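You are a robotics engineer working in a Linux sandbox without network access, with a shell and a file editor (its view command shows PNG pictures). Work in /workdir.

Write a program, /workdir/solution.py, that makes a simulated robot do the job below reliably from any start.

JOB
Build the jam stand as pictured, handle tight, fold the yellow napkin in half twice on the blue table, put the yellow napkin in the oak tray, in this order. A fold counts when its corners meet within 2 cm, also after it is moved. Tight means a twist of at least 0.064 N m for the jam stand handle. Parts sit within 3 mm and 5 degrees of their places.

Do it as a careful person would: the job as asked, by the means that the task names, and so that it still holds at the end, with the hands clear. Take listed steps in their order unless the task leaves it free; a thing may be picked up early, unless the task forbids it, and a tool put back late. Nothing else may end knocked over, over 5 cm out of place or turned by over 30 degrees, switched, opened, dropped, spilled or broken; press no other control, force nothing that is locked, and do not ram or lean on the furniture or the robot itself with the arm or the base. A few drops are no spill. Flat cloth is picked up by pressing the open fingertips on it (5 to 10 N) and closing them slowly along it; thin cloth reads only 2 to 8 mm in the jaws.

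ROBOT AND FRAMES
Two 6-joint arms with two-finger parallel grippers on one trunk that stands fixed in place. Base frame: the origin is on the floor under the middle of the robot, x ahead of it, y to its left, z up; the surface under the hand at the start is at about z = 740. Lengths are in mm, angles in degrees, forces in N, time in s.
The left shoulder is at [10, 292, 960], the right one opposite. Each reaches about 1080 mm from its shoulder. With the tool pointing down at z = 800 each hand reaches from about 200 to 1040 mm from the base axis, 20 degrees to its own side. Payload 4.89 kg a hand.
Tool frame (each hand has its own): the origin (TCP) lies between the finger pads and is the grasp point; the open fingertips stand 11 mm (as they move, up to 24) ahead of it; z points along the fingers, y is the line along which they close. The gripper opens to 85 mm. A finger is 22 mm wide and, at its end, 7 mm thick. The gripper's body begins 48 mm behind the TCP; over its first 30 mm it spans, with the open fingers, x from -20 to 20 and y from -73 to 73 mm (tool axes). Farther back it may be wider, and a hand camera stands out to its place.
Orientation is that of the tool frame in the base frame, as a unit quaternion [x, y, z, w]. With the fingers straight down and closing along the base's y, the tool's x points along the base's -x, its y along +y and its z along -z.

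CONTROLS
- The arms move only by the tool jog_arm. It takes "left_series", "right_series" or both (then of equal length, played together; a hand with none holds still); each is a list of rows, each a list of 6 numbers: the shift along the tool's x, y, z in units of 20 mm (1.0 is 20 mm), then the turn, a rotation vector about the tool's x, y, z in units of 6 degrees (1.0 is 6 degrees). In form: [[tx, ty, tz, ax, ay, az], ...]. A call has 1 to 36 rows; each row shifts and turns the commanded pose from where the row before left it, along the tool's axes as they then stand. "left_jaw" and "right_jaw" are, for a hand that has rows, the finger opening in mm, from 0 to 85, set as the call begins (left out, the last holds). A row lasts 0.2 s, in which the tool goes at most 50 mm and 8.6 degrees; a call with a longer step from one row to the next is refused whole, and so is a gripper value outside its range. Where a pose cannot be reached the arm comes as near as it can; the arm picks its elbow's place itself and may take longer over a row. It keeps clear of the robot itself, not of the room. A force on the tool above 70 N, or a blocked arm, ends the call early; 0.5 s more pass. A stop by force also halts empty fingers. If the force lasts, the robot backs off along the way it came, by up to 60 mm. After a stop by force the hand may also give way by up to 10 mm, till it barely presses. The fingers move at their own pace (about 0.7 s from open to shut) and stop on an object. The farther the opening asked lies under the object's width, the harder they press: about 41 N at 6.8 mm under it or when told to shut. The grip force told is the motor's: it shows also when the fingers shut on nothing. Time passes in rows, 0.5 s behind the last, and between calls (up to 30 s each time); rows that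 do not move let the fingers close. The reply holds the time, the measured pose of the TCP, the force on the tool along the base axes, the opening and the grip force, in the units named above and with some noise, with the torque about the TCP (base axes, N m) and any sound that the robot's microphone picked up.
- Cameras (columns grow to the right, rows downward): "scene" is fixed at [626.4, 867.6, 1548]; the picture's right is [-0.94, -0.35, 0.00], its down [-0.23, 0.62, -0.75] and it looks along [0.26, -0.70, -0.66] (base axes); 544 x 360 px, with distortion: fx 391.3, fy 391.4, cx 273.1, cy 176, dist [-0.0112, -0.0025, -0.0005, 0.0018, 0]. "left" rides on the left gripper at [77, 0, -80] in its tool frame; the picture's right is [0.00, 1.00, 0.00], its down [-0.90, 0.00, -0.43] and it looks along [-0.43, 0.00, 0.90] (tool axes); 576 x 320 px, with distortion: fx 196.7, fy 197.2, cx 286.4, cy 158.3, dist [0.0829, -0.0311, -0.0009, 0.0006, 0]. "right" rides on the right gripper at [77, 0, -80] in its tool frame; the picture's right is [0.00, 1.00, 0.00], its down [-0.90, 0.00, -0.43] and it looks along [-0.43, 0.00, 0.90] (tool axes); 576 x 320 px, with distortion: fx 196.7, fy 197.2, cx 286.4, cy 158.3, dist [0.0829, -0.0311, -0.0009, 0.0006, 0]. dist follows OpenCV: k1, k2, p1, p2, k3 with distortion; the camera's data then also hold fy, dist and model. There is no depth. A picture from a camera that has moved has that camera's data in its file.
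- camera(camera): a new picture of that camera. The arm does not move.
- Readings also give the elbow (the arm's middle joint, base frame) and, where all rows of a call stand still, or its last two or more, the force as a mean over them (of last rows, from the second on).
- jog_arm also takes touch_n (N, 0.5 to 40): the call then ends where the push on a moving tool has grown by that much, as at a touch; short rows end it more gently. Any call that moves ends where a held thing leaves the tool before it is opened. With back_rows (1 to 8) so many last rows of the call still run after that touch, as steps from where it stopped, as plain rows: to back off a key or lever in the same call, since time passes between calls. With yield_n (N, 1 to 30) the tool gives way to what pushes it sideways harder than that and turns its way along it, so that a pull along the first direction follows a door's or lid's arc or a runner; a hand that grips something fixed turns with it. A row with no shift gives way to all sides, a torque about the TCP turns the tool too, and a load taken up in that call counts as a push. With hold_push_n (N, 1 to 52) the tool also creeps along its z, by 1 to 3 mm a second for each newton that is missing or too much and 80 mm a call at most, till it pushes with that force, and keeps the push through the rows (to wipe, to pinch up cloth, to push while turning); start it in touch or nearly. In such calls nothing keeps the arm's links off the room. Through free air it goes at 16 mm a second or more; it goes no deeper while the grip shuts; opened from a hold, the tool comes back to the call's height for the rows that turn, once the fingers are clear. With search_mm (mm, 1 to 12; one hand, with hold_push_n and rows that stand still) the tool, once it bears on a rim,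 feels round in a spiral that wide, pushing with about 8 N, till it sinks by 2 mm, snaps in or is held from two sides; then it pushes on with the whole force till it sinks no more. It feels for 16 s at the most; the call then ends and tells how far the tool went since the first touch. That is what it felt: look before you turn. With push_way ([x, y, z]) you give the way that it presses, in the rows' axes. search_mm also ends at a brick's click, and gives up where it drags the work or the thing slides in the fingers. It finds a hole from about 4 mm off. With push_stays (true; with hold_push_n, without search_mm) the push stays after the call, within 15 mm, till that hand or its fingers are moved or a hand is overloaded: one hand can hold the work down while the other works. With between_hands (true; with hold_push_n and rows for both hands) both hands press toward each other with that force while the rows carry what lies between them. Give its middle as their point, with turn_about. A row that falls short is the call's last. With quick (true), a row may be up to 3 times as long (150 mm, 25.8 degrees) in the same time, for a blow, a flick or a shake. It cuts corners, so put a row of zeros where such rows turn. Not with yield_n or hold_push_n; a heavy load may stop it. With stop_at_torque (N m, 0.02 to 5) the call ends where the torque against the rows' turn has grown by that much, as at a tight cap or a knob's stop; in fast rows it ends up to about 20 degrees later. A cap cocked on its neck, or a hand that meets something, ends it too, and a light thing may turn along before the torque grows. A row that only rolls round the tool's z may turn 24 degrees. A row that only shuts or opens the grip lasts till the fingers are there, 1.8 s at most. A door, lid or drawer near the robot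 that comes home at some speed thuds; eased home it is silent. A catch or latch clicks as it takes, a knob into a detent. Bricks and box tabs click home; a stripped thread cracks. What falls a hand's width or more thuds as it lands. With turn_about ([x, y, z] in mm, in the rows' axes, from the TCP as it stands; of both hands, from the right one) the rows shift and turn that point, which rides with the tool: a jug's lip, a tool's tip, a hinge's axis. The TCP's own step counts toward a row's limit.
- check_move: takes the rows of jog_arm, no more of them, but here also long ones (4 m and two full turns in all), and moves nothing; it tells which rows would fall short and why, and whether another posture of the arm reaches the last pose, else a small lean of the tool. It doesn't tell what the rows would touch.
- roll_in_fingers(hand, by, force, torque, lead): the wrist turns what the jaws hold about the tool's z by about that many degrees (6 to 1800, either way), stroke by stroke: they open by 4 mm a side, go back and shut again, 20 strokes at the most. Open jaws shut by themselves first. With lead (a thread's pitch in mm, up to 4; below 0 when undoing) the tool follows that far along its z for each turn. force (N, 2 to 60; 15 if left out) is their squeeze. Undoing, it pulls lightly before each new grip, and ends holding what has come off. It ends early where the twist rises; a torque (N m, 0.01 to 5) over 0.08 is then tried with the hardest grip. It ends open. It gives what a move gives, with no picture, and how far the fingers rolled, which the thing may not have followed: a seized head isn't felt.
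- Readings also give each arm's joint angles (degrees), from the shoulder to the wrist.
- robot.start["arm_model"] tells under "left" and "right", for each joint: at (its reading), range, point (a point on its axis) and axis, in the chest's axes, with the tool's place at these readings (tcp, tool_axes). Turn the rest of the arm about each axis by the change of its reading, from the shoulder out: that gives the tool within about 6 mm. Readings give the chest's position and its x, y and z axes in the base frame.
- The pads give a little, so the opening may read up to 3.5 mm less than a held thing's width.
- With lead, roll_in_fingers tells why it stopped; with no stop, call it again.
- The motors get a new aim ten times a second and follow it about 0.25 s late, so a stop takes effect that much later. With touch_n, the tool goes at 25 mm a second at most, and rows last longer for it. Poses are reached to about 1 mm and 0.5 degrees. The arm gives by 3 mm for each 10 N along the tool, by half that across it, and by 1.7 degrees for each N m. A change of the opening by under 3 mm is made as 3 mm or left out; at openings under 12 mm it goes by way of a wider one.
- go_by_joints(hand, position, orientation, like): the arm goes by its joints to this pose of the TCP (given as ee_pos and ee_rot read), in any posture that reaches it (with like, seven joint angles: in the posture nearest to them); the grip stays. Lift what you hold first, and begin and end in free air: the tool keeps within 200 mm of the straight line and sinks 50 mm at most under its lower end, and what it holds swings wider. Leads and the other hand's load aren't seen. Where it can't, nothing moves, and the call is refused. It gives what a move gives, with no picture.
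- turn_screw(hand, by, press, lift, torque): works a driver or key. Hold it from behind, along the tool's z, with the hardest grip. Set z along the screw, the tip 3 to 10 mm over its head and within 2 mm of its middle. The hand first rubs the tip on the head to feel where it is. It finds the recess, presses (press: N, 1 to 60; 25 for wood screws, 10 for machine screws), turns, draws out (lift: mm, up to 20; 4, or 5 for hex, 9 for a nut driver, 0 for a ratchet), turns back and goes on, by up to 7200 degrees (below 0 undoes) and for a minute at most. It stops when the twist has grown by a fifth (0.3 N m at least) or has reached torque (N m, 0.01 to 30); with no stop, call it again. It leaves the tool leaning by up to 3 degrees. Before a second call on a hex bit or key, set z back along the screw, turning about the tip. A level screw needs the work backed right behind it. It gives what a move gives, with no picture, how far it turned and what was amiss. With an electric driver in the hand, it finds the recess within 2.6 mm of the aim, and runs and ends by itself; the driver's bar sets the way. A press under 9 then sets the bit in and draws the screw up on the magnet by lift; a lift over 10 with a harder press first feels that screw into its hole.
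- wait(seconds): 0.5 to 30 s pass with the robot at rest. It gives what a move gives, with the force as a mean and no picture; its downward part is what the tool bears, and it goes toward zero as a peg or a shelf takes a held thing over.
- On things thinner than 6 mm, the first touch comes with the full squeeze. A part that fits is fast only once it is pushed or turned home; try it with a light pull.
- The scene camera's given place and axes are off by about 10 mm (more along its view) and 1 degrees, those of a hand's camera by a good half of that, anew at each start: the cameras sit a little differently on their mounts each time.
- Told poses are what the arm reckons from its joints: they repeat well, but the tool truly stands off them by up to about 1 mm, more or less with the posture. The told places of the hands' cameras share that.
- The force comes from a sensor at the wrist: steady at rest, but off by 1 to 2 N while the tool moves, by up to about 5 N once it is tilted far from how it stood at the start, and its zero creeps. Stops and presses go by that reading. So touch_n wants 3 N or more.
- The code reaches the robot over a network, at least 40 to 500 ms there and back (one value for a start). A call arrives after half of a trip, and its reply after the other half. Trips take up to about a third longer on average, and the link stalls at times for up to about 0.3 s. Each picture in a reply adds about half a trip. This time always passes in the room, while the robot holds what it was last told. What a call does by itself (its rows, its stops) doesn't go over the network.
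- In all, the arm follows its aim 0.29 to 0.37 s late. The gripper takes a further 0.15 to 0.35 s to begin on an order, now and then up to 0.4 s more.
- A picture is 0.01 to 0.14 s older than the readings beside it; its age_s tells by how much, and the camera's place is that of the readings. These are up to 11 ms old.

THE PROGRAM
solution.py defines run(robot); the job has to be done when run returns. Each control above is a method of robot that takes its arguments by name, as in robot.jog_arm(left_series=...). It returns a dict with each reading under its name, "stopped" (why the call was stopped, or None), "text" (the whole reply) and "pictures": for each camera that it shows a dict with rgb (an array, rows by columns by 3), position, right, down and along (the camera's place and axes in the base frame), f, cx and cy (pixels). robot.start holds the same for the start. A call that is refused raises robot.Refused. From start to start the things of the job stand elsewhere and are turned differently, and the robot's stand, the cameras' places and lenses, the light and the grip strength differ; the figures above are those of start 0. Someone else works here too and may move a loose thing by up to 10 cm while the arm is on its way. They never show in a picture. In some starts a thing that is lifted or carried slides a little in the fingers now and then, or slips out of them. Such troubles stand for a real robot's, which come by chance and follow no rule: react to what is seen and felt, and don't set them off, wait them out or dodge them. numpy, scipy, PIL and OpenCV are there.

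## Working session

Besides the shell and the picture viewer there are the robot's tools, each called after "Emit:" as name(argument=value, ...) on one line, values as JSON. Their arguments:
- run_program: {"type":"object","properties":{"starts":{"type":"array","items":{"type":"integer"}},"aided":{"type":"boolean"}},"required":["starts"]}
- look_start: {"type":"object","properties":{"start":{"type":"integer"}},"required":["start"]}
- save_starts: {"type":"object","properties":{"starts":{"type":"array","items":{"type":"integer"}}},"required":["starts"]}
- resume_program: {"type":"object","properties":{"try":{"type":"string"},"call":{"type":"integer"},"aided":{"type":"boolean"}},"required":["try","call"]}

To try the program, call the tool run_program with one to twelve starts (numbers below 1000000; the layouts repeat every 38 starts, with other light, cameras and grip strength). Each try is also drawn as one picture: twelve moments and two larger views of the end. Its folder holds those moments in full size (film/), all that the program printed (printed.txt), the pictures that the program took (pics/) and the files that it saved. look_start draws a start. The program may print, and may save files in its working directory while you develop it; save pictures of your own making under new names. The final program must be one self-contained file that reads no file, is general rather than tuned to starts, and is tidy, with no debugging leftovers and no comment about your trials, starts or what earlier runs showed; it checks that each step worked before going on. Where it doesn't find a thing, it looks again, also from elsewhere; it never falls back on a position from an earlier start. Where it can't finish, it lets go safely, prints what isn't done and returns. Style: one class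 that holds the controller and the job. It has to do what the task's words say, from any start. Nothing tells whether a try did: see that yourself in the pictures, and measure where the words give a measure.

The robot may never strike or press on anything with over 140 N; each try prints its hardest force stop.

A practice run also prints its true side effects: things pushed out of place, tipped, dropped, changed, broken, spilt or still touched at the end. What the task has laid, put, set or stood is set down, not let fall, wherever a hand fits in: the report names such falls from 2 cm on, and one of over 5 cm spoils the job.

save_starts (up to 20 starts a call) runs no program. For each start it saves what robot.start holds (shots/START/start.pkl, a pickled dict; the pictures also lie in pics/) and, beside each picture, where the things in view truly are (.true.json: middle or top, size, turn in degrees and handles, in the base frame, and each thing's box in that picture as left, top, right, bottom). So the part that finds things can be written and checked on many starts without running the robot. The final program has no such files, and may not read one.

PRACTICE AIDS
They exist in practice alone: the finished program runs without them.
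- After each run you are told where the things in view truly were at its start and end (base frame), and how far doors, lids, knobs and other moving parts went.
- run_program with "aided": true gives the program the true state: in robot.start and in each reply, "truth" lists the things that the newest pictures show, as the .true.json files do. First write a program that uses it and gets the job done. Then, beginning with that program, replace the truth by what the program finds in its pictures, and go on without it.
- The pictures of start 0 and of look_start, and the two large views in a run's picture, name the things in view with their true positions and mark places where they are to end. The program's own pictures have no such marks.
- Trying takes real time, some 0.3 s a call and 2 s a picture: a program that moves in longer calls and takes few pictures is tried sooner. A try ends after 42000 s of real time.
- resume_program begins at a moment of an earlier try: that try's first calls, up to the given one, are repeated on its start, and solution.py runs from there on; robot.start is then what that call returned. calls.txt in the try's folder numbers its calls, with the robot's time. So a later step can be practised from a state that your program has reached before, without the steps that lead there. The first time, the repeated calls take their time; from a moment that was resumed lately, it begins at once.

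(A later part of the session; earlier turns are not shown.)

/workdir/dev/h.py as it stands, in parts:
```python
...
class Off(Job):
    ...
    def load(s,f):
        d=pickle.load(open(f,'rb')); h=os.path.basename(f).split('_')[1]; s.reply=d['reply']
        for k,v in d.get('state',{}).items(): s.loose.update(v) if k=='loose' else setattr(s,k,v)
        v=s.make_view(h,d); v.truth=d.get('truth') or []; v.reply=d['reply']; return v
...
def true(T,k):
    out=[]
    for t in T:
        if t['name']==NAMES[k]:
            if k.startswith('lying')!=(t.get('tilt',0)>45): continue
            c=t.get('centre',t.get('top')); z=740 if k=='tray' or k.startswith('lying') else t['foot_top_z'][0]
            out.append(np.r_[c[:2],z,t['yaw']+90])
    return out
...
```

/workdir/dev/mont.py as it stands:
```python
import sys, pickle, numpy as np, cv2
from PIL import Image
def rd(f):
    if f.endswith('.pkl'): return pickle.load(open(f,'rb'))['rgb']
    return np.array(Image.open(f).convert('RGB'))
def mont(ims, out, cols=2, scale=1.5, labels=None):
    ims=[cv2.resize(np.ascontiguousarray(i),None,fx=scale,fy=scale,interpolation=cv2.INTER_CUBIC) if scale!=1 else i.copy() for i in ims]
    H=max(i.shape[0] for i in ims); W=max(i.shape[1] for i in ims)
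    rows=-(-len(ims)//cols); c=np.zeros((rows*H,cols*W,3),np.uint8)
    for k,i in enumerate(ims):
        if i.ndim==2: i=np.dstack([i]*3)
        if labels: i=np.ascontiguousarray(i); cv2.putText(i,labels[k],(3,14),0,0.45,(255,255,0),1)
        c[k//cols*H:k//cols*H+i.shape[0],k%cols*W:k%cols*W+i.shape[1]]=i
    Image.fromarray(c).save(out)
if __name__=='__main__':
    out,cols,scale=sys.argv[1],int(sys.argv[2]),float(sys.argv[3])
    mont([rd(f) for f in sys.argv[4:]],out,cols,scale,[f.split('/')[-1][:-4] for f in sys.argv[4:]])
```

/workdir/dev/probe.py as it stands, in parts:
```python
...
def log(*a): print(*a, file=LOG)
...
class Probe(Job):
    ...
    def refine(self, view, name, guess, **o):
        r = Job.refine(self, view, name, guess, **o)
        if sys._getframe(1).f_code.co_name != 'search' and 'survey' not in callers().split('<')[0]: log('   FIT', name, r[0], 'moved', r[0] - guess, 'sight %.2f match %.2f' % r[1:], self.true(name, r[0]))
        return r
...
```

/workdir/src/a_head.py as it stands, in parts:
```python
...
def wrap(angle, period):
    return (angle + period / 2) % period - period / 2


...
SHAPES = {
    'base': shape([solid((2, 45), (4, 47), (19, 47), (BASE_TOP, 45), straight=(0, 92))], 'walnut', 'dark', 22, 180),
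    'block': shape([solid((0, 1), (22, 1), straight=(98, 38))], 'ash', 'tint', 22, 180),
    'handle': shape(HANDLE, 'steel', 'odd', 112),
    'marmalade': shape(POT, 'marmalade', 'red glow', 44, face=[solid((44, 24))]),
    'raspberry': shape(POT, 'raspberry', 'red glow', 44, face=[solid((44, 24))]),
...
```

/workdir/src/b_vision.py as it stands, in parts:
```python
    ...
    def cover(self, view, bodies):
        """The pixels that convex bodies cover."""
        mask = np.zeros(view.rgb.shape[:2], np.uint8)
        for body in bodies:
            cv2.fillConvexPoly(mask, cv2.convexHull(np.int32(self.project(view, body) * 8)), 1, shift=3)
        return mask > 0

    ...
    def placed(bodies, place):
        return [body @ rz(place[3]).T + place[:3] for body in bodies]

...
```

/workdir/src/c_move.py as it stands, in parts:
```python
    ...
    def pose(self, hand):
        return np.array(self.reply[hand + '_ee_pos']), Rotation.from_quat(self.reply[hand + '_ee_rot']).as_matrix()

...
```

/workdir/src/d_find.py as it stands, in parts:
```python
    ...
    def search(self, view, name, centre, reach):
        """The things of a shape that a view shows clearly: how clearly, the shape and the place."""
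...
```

```bash
cd /workdir; cat > dev/lg.sh <<'E'
#!/bin/bash
# compact log: lg.sh RUN START
grep -vE "^   (AT|SITS)|withdraw|^[0-9]+ LOOK|travel<survey" /workdir/runs/$1_start$2/log.txt | sed -e 's/; the commanded pose.*//' -e 's/stopped in row/stop/' -e 's/the force on the tool changed by as much as was asked/T/' -e 's/touch_down<seat<fit_part/td/' -e 's/<fit_part//' -e 's/(right hand)//' -e 's/ moved \[[^]]*\]//' -e 's/ R [0-9.]* / /' | tr -s ' ' | cut -c1-150
E
chmod +x dev/lg.sh; echo == 66; dev/lg.sh 030 66 | awk '/drop spoon/{p=1} p' | grep -vE "FIT (handle|lid|marm|rasp)" | grep -vE "^[0-9]+ td .*[0-9] *$" | head -42
```

```text
== 66
INJECT drop spoon after rows 4
133 take_standing [810.8, -444.8, 873.9] F [-0.1, 0.3, -0.6] w 23.7 36.7 
134 take_standing [810.8, -444.8, 873.9] F [-0.23, 0.04, -0.37] w 32.7 0.0 
135 take_standing [810.8, -444.8, 873.9] F [-0.26, 0.05, -0.35] w 12.9 0.1 
HITCH Hitch('injected drop')
141 travel<take_standing [811.5, -447.6, 912.5] F [-0.15, 0.11, -0.28] w 39.9 0.0 
 FIT block [ 836.4 -454.6 740. -16.9] sight 0.72 match 0.89 off [0.4 0.4] yaw 0.1 z [740.0, 762.0] tilt 0
143 come_down<take_standing [810.9, -446.7, 851.9] F [-0.1, 0.5, 0.3] w 39.9 0.0 
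144 grip<take_standing [810.9, -446.7, 852.0] F [-0.26, 0.71, 0.57] w 23.7 35.6 
145 take_standing [810.8, -446.7, 873.7] F [-0.4, 0.7, -0.7] w 23.7 36.3 
INJECT spoon yaw 4
146 travel<bring [705.3, -316.6, 891.0] F [-0.21, 0.52, 0.01] w 23.7 35.5 
 FIT base [ 674.1 -315.3 740. -3.7] sight 0.44 match 1.00 off [0.1 1.7] yaw 0.3 z [740.0, 771.0] tilt 0
149 td [705.2, -317.6, 857.8] F [0.0, 0.2, 0.3] w 23.7 35.6 stop 13 : T
 TOUCH 5.8
151 td [704.4, -317.0, 857.6] F [0.1, -0.2, 0.6] w 23.7 36.6 stop 12 : T
 TOUCH 5.6
153 td [705.1, -316.4, 858.2] F [0.2, -0.5, 0.6] w 23.7 36.1 stop 12 : T
 TOUCH 6.2
155 td [704.5, -316.4, 857.7] F [-0.1, 0.2, 0.6] w 23.7 35.8 stop 12 : T
 TOUCH 5.7
157 td [704.6, -316.2, 857.8] F [-0.1, 0.3, 1.0] w 23.7 36.1 stop 11 : T
 TOUCH 5.8
159 td [704.3, -317.3, 857.6] F [-0.3, 0.4, 0.0] w 23.7 36.0 stop 12 : T
 TOUCH 5.6
161 td [704.0, -317.3, 865.1] F [0.3, 0.3, -0.5] w 23.7 36.4 stop 8 : T
 TOUCH 13.1
163 td [704.7, -318.0, 857.7] F [0.0, 1.2, 0.7] w 23.7 35.9 stop 12 : T
 TOUCH 5.7
164 td [706.0, -317.2, 875.7] F [2.3, 0.8, -0.6] w 12.9 0.1 stop 4 : the held thing left the tool
HITCH Hitch('stop 4 : the held thing left the tool
 FIT spoon [ 810.7 -445.2 746. 72.9] sight 1.00 match 0.26 off [-49.3 17.8] yaw 89.9 z [746.0, 862.0] tilt 0
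 FIT spoon [ 717.9 -317.1 746. 12.2] sight 1.00 match 0.85 off [-0.1 2.9] yaw 7.2 z [746.0, 862.0] tilt 0
172 travel<take_standing [861.2, -461.9, 911.7] F [0.32, 0.17, -0.32] w 40.5 0.1 
 FIT block [ 835.8 -454. 740. -17. ] sight 0.90 match 0.99 off [-0.2 1. ] yaw 0.0 z [740.0, 762.0] tilt 0
174 come_down<take_standing [860.8, -461.5, 852.6] F [-0.5, 0.6, 0.1] w 40.5 0.0 
175 grip<take_standing [860.8, -461.5, 852.7] F [-0.34, 0.72, 0.39] w 23.7 38.3 
176 take_standing [860.6, -461.8, 874.1] F [0.0, 0.7, -1.2] w 23.7 37.7 
INJECT spoon yaw 8
177 travel<bring [653.8, -313.9, 891.5] F [0.12, 0.78, -0.4] w 23.7 37.7 
 FIT base [ 686.4 -316.7 740. -3. ] sight 0.49 match 1.00 off [0.4 1.3] yaw -0.0 z [740.0, 771.0] tilt 0
180 td [654.3, -314.4, 852.6] F [0.0, 0.7, 0.6] w 23.7 37.7 stop 15 : T
```

```bash
cd /workdir; cat > dev/pk2.py <<'E'
import re,glob,collections,sys
import numpy as np
H=collections.defaultdict(list)
for f in sorted(glob.glob('/workdir/runs/029_*/log.txt')+glob.glob('/workdir/runs/030_*/log.txt')+glob.glob('/workdir/runs/021_*/log.txt')):
    L=open(f).read().split('\n')
    for i,l in enumerate(L):
        if l.startswith('   TOUCH') and '<seat' in L[i-1]:
            w=float(re.search(r' w ([0-9.]+)',L[i-1])[1]); k='pot' if w>50 else 'spoon' if w>21 else 'lid' if w>15 else 'handle'
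            H[k].append(float(l.split()[1]))
for k,h in H.items():
    c=collections.Counter(np.round(np.array(h)*2)/2); print(k,' '.join(f'{a:g}:{c[a]}' for a in sorted(c)))
E
python dev/pk2.py; for s in 67 49; do echo == $s; dev/lg.sh 030 $s | awk '/drop spoon/{p=1} p' | grep -vE "FIT (handle|lid|marm|rasp)" | grep -vE "^[0-9]+ td |^[0-9]+ (travel|come_down|take_standing|release|take_lying)" | tr '\n' ';' | sed 's/; TOUCH//g' | tr ';' '\n' | head -22; done
```

```text
handle -0.5:1 0:24 0.5:10 3.5:4 4:8 4.5:12 5:1 5.5:3 6:7 6.5:3 17.5:1
pot -0.5:5 -0:43 0.5:13 2:1 2.5:1 3:1 3.5:6 4:1 6:1 6.5:5 7:5 7.5:21 8:27 8.5:22 9:18 9.5:5 10:2 10.5:8 11:4 11.5:1 12:2 13:1
lid -0.5:13 -0:51 0.5:2 2.5:3 3:14 3.5:8 4:1 4.5:2 5:4 5.5:1
spoon -1:3 -0.5:5 0:38 0.5:4 5:4 5.5:8 6:5 6.5:6 7:1 11.5:1 13:2 13.5:5 14:6 14.5:2 15:6 15.5:6 16:29 16.5:1 21.5:25 22:3 25.5:6 27.5:1
== 67
INJECT drop spoon after rows 4
HITCH Hitch('injected drop')
 FIT block [ 813.9 -438.6 740. 14.5] sight 0.73 match 0.86 off [-0.1 0.4] yaw -0.5 z [740.0, 762.0] tilt 0
175 grip<take_standing [787.7, -445.4, 852.5] F [-0.13, -0.29, 0.94] w 23.6 41.9 
INJECT spoon yaw 22
 FIT base [ 677.4 -333.9 740. -11.3] sight 0.43 match 1.00 off [-0.6 0.1] yaw -0.3 z [740.0, 771.0] tilt 0 5.2 5.1 13.6 14.6 5.8 5.6 13.8 5.6 14.2 5.1 13.5 5.1 13.1 13.9 5.3 5.4
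HITCH Hitch('stop 11 : the held thing left the tool
 FIT spoon [ 787.8 -445.1 746. 14.6] sight 0.27 match 0.00 off [-50.2 -13.1] yaw -0.4 z [746.0, 862.0] tilt 0
 FIT spoon [ 716.3 -344.2 746. -69. ] sight 1.00 match 0.38 off [-1.7 -5.2] yaw 64.0 z [753.0, 871.0] tilt 9
 FIT spoon [ 645.7 -327.4 746. -11.3] sight 0.66 match 0.00 off [-72.3 11.6] yaw -58.3 z [753.0, 871.0] tilt 9
 FIT spoon [ 787.9 -445.2 746. 14.3] sight 1.00 match 0.00 off [-50.1 -13.2] yaw -0.7 z [746.0, 862.0] tilt 0
 FIT spoon [ 708.4 -340. 746. -11.3] sight 0.00 match 0.00 off [-9.6 -1. ] yaw -58.3 z [753.0, 871.0] tilt 9
 FIT spoon [ 645.7 -327.4 746. -11.3] sight 0.00 match 0.00 off [-72.3 11.6] yaw -58.3 z [753.0, 871.0] tilt 9
 FIT spoon [ 787.8 -444.8 746. 14.2] sight 0.41 match 0.00 off [-50.2 -12.8] yaw -0.8 z [746.0, 862.0] tilt 0
 FIT spoon [ 716.5 -340.9 746. 79.2] sight 1.00 match 0.26 off [-1.5 -1.9] yaw 32.2 z [753.0, 871.0] tilt 9
 FIT spoon [ 642.8 -333. 746. 13.7] sight 1.00 match 0.38 off [-75.2 6. ] yaw -33.3 z [753.0, 871.0] tilt 9
 FIT spoon [ 786.5 -445.7 746. 14. ] sight 1.00 match 0.00 off [-51.5 -13.7] yaw -1.0 z [746.0, 862.0] tilt 0
 FIT spoon [ 715.6 -345.7 746. -9.9] sight 0.92 match 0.42 off [-2.4 -6.7] yaw -56.9 z [753.0, 871.0] tilt 9
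 FIT spoon [ 645.5 -327.9 746. -11.4] sight 0.00 match 0.00 off [-72.5 11.1] yaw -58.4 z [753.0, 871.0] tilt 9
 FIT spoon [ 786.5 -444.4 746. 14.5] sight 0.37 match 0.00 off [-51.5 -12.4] yaw -0.5 z [746.0, 862.0] tilt 0
 FIT spoon [ 716.1 -338.9 746. -10.9] sight 1.00 match 0.42 off [-1.9 0.1] yaw -57.9 z [753.0, 871.0] tilt 9
 FIT spoon [ 645.5 -327.9 746. -11.4] sight 0.00 match 0.00 off [-72.5 11.1] yaw -58.4 z [753.0, 871.0] tilt 9
== 49
INJECT drop spoon after rows 15
INJECT spoon yaw 4
HITCH Hitch('injected drop')
 FIT spoon [ 721.2 -272.4 746. -3.1] sight 0.93 match 0.00 off [-27.8 -4.4] yaw 21.9 z [752.0, 864.0] tilt 31
 FIT spoon [ 657.3 -268.9 746. -3.1] sight 0.00 match 0.00 off [-91.7 -0.9] yaw 21.9 z [752.0, 864.0] tilt 31
 FIT spoon [ 711.1 -421.5 746. -15. ] sight 1.00 match 0.11 off [-56.9 -7.5] yaw -25.0 z [746.0, 862.0] tilt 0
 FIT spoon [ 721.2 -272.4 746. -3.1] sight 0.00 match 0.00 off [-27.8 -4.4] yaw 21.9 z [752.0, 864.0] tilt 31
 FIT spoon [ 657.3 -268.9 746. -3.1] sight 0.00 match 0.00 off [-91.7 -0.9] yaw 21.9 z [752.0, 864.0] tilt 31
 FIT spoon [ 716.9 -423.1 746. 10.3] sight 0.00 match 0.00 off [-51.1 -9.1] yaw 0.3 z [746.0, 862.0] tilt 0
 FIT spoon [ 726.9 -267.5 746. -2.4] sight 1.00 match 0.40 off [-22.1 0.5] yaw 22.6 z [752.0, 864.0] tilt 31
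 FIT spoon [ 662.3 -272.5 746. 86.3] sight 0.87 match 0.13 off [-86.7 -4.5] yaw -68.7 z [752.0, 864.0] tilt 31
 FIT spoon [ 716.1 -422.2 746. 10.3] sight 1.00 match 0.00 off [-51.9 -8.2] yaw 0.3 z [746.0, 862.0] tilt 0
 FIT spoon [ 720.9 -272.7 746. -3.4] sight 0.00 match 0.00 off [-28.1 -4.7] yaw 21.6 z [752.0, 864.0] tilt 31
 FIT spoon [ 657. -268.8 746. -3.4] sight 0.00 match 0.00 off [-92. -0.8] yaw 21.6 z [752.0, 864.0] tilt 31
 FIT spoon [ 716.1 -422.2 746. 10.3] sight 0.00 match 0.00 off [-51.9 -8.2] yaw 0.3 z [746.0, 862.0] tilt 0
 FIT spoon [ 717.5 -277. 746. -5.1] sight 0.71 match 0.37 off [-31.5 -9. ] yaw 19.9 z [752.0, 864.0] tilt 31
 FIT spoon [ 658.3 -277.2 746. 22.5] sight 0.97 match 0.28 off [-90.7 -9.2] yaw 47.5 z [752.0, 864.0] tilt 31
 FIT spoon [ 716.6 -423.1 746. 10.2] sight 1.00 match 0.00 off [-51.4 -9.1] yaw 0.2 z [746.0, 862.0] tilt 0
 FIT block [ 742.8 -418.1 740. 10.4] sight 0.88 match 0.98 off [-0.2 0.9] yaw 0.4 z [740.0, 762.0] tilt 0
145 grip<take_standing [769.0, -413.4, 853.2] F [0.05, 0.17, -0.19] w 23.4 36.8 
INJECT spoon yaw 22
 FIT base [ 689.4 -271.7 740. -3.4] sight 0.43 match 1.00 off [-0.6 0.3] yaw 0.6 z [740.0, 771.0] tilt 0 25.3 25.7 25.6 27.4 16.1 15.9 16.3 16.0 16.2 16.0 16.0 16.1 15.9 15.9 15.8 16.1 15.8 16.0
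```

```bash
cd /workdir; dev/lg.sh 030 36 | grep -B8 -A34 "not in the jaws" | grep -vE "FIT (handle|lid|spoon)" | cut -c1-140; python dev/mont.py view/a.png 3 0.8 $(ls runs/030_start36/p*confirm-take_[ls]* | tail -6)
```

```text
 TOUCH 0.1
55 release [690.1, -264.3, 811.4] F [0.08, 0.04, -0.13] w 70.0 0.1 
56 release [689.8, -264.9, 871.1] F [-0.1, 0.1, -0.5] w 70.0 0.1 
 FIT marmalade [ 689.8 -264.5 753. -6.6] sight 1.00 match 0.99 off [-0.2 0.5] yaw 63.4 z [753.0, 813.0] tilt 0
60 travel<take_standing [797.5, -320.8, 857.6] F [0.58, 0.31, 0.08] w 71.9 0.0 
 FIT raspberry [ 797.7 -320.3 740. -0. ] sight 1.00 match 0.94 off [-0.3 0.7] yaw 3.0 z [740.0, 800.0] tilt 0
62 come_down<take_standing [798.1, -320.3, 797.3] F [0.6, 0.1, 0.4] w 71.9 0.0 
63 grip<take_standing [798.1, -320.3, 797.3] F [0.47, 0.14, 0.21] w 45.2 0.0 
HITCH Hitch('the raspberry is not in the jaws')
 FIT raspberry [ 676.5 -376. 753. -6.1] sight 1.00 match 0.20 off [-85.5 8. ] yaw -4.1 z [740.0, 800.0] tilt 0
69 travel<take_standing [762.2, -383.9, 857.5] F [0.68, 0.13, -0.14] w 71.9 0.1 
 FIT raspberry [ 762. -383.6 740. 0. ] sight 1.00 match 0.71 off [-0. 0.4] yaw 2.0 z [740.0, 800.0] tilt 0
71 come_down<take_standing [762.1, -383.5, 797.5] F [0.3, 0.4, 0.6] w 71.9 0.0 
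72 grip<take_standing [762.0, -383.4, 797.6] F [0.45, -0.25, 0.57] w 55.4 36.6 
INJECT drop raspberry after rows 9
73 take_standing [761.8, -383.4, 819.2] F [0.5, -0.2, -2.4] w 55.4 36.8 
74 travel<bring [731.7, -393.4, 842.6] F [0.5, 0.0, -1.9] w 55.4 37.3 
75 travel<bring [731.7, -393.1, 842.6] F [0.57, 0.21, -0.47] w 65.3 0.0 
76 travel<bring [731.7, -393.1, 842.6] F [0.52, 0.28, 0.11] w 45.2 0.0 
HITCH Hitch('injected drop')
 PLAN raspberry [ 829.9 -296.5 740. 155.8] True 4 4
84 travel<take_lying [756.8, -258.7, 835.3] F [0.8, 0.8, 0.1] w 75.9 0.1 
 FIT lying raspberry [ 830.5 -296.5 740. 155.5] sight 1.00 match 0.97 off [-4.5 3.5] yaw 0.5 z [728.0, 807.0] tilt 90
 PLAN raspberry [ 830.5 -296.5 740. 155.5] True 4 4
86 take_lying [775.3, -267.9, 816.4] F [0.3, 0.7, 0.2] w 71.9 0.1 
87 take_lying [799.7, -280.4, 790.3] F [1.3, 0.8, 1.0] w 71.9 0.1 stop 19 : T
HITCH Hitch('the fingers did not get round the raspberry')
 FIT raspberry [ 677. -370.1 753. -6.6] sight 0.95 match 0.00 off [-158. -70.1] yaw 18.4 z [728.0, 807.0] tilt 90
 PLAN raspberry [ 830.7 -297.4 740. 155.8] True 4 4
95 travel<take_lying [759.5, -259.8, 833.9] F [0.9, 1.0, 0.2] w 75.9 0.0 
 FIT lying raspberry [ 830.9 -296.7 740. 155.7] sight 1.00 match 0.95 off [-4.1 3.3] yaw 0.7 z [728.0, 807.0] tilt 90
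 PLAN raspberry [ 830.9 -296.7 740. 155.7] True 4 4
97 take_lying [775.3, -267.9, 816.2] F [0.4, 0.8, -0.5] w 71.9 0.1 
98 take_lying [798.6, -279.7, 791.2] F [0.8, 0.8, -0.2] w 71.9 0.1 stop 17 : T
HITCH Hitch('the fingers did not get round the raspberry')
 PLAN raspberry [ 830.3 -297. 740. 155.7] True 4 4
106 travel<take_lying [759.0, -259.3, 834.9] F [1.0, 1.0, -0.5] w 75.9 0.2 
```

View /workdir/view/a.png

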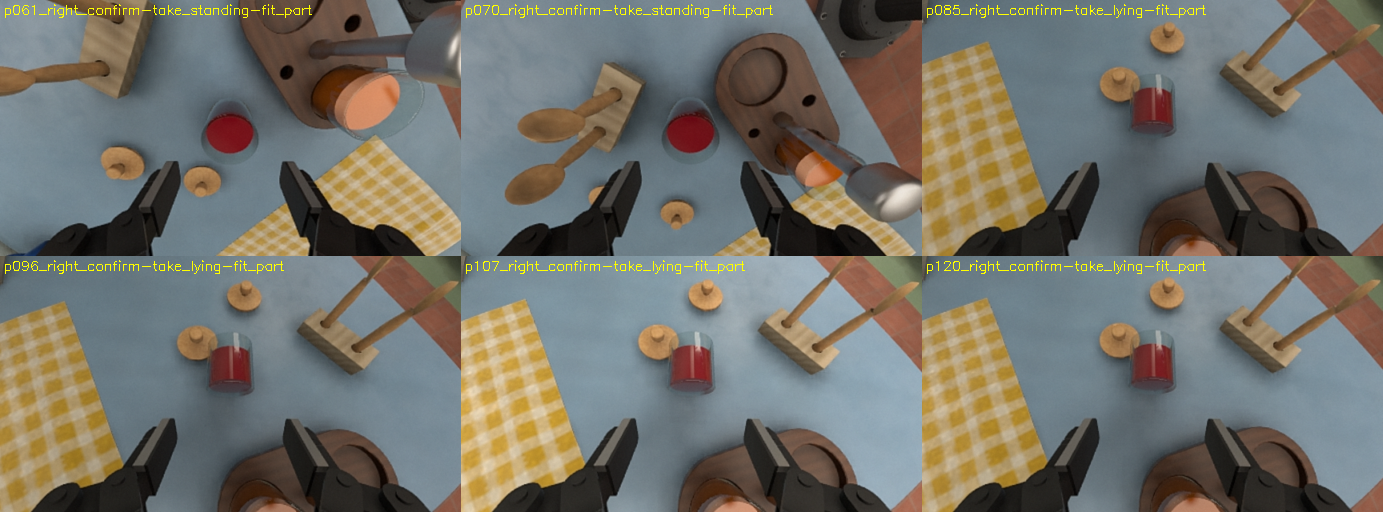

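```bash
cd /workdir; dev/lg.sh 030 36 | grep -E "take_lying.*stop" | tail -4; echo == 63;  dev/lg.sh 030 63 | awk '/drop spoon/{p=1} p' | grep -vE "FIT (handle|lid|marm|rasp|spoon)" | tail -n +8 | head -48 | cut -c1-130
```

```text
87 take_lying [799.7, -280.4, 790.3] F [1.3, 0.8, 1.0] w 71.9 0.1 stop 19 : T
98 take_lying [798.6, -279.7, 791.2] F [0.8, 0.8, -0.2] w 71.9 0.1 stop 17 : T
109 take_lying [799.0, -279.6, 790.8] F [1.5, 0.5, 0.5] w 71.9 0.0 stop 18 : T
122 take_lying [799.0, -280.2, 791.2] F [1.6, 0.7, 0.4] w 71.9 0.2 stop 17 : T
== 63
 PLAN spoon [ 710.8 -522.1 740. -148.9] True 0 0
164 travel<take_lying [659.2, -552.7, 829.1] F [0.31, -0.33, 0.41] w 60.5 0.0 
 FIT lying spoon [ 711.3 -521.6 740. -149.5] sight 1.00 match 0.82 off [-0.7 1.4] yaw -0.5 z [737.0, 755.0] tilt 90
 PLAN spoon [ 711.3 -521.6 740. -149.5] True 0 0
166 take_lying [682.2, -539.1, 785.2] F [-0.1, -0.2, 0.3] w 22.3 0.1 
167 take_lying [691.1, -533.3, 765.9] F [0.6, -0.6, 0.8] w 22.3 0.1 stop 11 : T
168 grip<take_lying [691.9, -534.3, 769.2] F [0.37, -0.2, 3.74] w 8.1 43.8 
169 take_lying [675.9, -541.2, 795.0] F [0.5, -0.2, -0.3] w 0.0 31.7 stop 3 : the held thing left the tool
HITCH Hitch('stop 3 : the held thing left the tool
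 PLAN spoon [ 714.3 -524.7 740. -150.6] True 0 0
177 travel<take_lying [662.7, -553.9, 828.0] F [0.18, -0.37, 0.35] w 60.0 0.1 
 FIT lying spoon [ 714.4 -524.7 740. -150.6] sight 1.00 match 0.87 off [0.4 1.3] yaw 0.4 z [735.0, 757.0] tilt 90
 PLAN spoon [ 714.4 -524.7 740. -150.6] True 0 0
179 take_lying [684.0, -542.2, 785.1] F [0.2, -0.4, 0.4] w 22.1 0.1 
180 take_lying [693.7, -536.3, 766.2] F [0.7, -0.3, 1.5] w 22.1 0.0 stop 11 : T
181 grip<take_lying [693.6, -536.4, 766.7] F [0.87, -0.6, 1.93] w 9.2 44.2 
182 take_lying [671.7, -549.0, 808.9] F [0.2, -0.7, 0.5] w 9.2 43.6 
183 travel<bring [636.8, -284.1, 893.2] F [1.9, -0.9, 1.7] w 9.2 44.0 
184 travel<bring [637.0, -284.2, 865.3] F [2.05, -0.12, 1.52] w 9.2 43.5 
 FIT base [ 688.4 -281.3 740. 2.4] sight 0.26 match 0.82 off [-0.6 2.7] yaw -1.6 z [740.0, 771.0] tilt 0
186 td [635.9, -283.5, 852.5] F [2.0, -0.4, 1.5] w 9.2 43.9 
187 td [635.6, -283.5, 833.0] F [1.6, -0.2, 2.4] w 0.0 35.5 stop 11 : the held thing left the tool
HITCH Hitch('stop 11 : the held thing left the tool
193 travel<fold_once [809.7, -339.4, 952.0] F [-0.19, -0.27, -0.48] w 85.1 0.1 
HITCH Hitch('stand only')
END 535.2
```

```bash
cd /workdir; for s in 50 51 64 65 49 63; do n=$(grep -n "injected drop" runs/030_start$s/log.txt | tail -1 | cut -d: -f1); c=$(tail -n +$n runs/030_start$s/log.txt | grep -m1 "LOOK right survey" | cut -d' ' -f1); echo runs/030_start$s/p${c}_right_survey.pkl; done > /tmp/l; python dev/mont.py view/a.png 3 0.9 $(cat /tmp/l); python - <<'E'
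import pickle
for f in open('/tmp/l').read().split():
    d=pickle.load(open('/workdir/'+f,'rb')); print(f[10:17],[(t['centre'],t['yaw'],t['tilt'],t['foot_top_z']) for t in d['truth'] if t['name']=='jam spoon'])
E
```

```text
tart50/ [([730.0, -439.0, 768.0], -105.0, 89, [757.0, 779.0]), ([797.0, -451.0, 804.0], -104.0, 8, [746.0, 862.0])]
tart51/ [([809.0, -414.0, 746.0], 86.0, 90, [740.0, 752.0]), ([863.0, -460.0, 804.0], -85.0, 7, [745.0, 863.0])]
tart64/ [([732.0, -286.0, 804.0], -89.0, 0, [746.0, 862.0]), ([857.0, -444.0, 809.0], -84.0, 25, [753.0, 865.0])]
tart65/ [([757.0, -378.0, 798.0], -94.0, 0, [740.0, 856.0]), ([878.0, -443.0, 804.0], -98.0, 0, [746.0, 862.0])]
tart49/ [([749.0, -268.0, 808.0], -115.0, 31, [752.0, 864.0]), ([768.0, -414.0, 804.0], -80.0, 0, [746.0, 862.0])]
tart63/ [([720.0, -282.0, 804.0], -87.0, 0, [746.0, 862.0]), ([712.0, -523.0, 746.0], 121.0, 90, [737.0, 755.0])]
```

View /workdir/view/a.png

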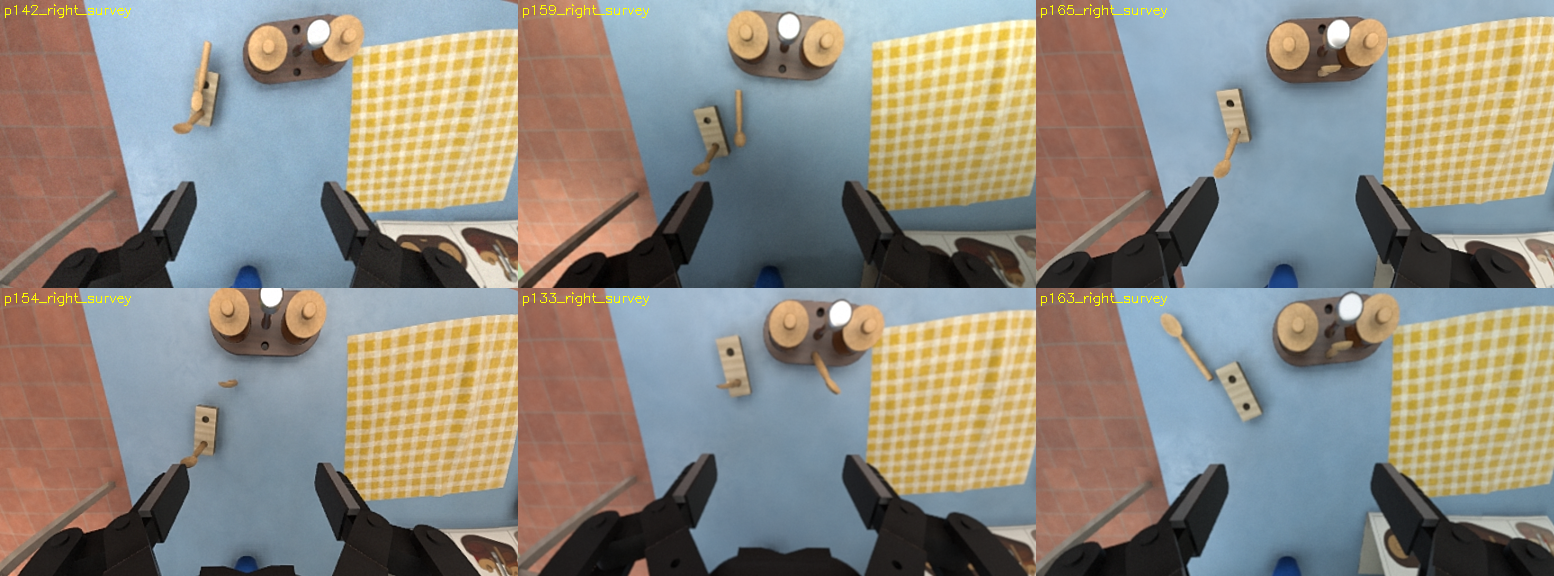

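```bash
cd /workdir; cp -r src /tmp/src_030; cd dev; cat > v27.py <<'E'
from h import *
for f in sorted(glob.glob('../runs/030_start36/p*'))[-9:]:
    j=Off(); v=j.load(f); T=true(v.truth,'lying raspberry')
    if not T: continue
    p,s,m=j.refine(v,'lying raspberry',T[0]+(-4,3,0,0)); p[3]=wrap(p[3],180)
    a,b=[j.cover(v,j.placed(SHAPES['lying raspberry'].bodies,p+(0,0,0,t))) for t in (0,180)]
    if (a&~b).sum()<5: continue
    print(f[-40:],p,round(m,2),[ (c,[round(float(np.median(v.contrasts[c][x&~y&v.free])),2) for x,y in ((a,b),(b,a))]) for c in ('dark','tint','glow')])
E
python v27.py
```

```text
./runs/030_start36/p103_right_survey.pkl [ 830.59 -296.9   740.    -25.55] 0.76 [('dark', [-0.84, -0.89]), ('tint', [0.03, 0.02]), ('glow', [0.02, 0.01])]
./runs/030_start36/p105_right_survey.pkl [ 830.25 -296.99  740.    -24.54] 0.98 [('dark', [-0.96, -0.88]), ('tint', [0.11, -0.02]), ('glow', [0.07, -0.01])]
07_right_confirm-take_lying-fit_part.pkl [ 830.8  -296.58  740.    -24.48] 0.96 [('dark', [-1.1, -0.9]), ('tint', [0.02, 0.01]), ('glow', [0.02, 0.0])]
./runs/030_start36/p114_right_survey.pkl [ 830.38 -296.94  740.    -24.16] 1.0 [('dark', [-0.99, -0.91]), ('tint', [0.1, -0.01]), ('glow', [0.07, -0.01])]
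./runs/030_start36/p116_right_survey.pkl [ 830.82 -296.57  740.    -24.29] 1.0 [('dark', [-0.93, -0.96]), ('tint', [0.09, -0.01]), ('glow', [0.05, -0.01])]
./runs/030_start36/p118_right_survey.pkl [ 830.32 -296.99  740.    -24.49] 0.71 [('dark', [-0.74, -0.9]), ('tint', [-0.01, -0.01]), ('glow', [-0.0, -0.0])]
20_right_confirm-take_lying-fit_part.pkl [ 830.71 -296.69  740.    -24.24] 0.96 [('dark', [-0.97, -0.78]), ('tint', [0.03, 0.01]), ('glow', [0.02, 0.0])]Traceback (most recent call last):
  File "/workdir/dev/v27.py", line 3, in <module>
    j=Off(); v=j.load(f); T=true(v.truth,'lying raspberry')
               ~~~~~~^^^
  File "/workdir/dev/h.py", line 13, in load
    d=pickle.load(open(f,'rb')); h=os.path.basename(f).split('_')[1]; s.reply=d['reply']
                  ~~~~^^^^^^^^
IsADirectoryError: [Errno 21] Is a directory: '../runs/030_start36/pics'
```

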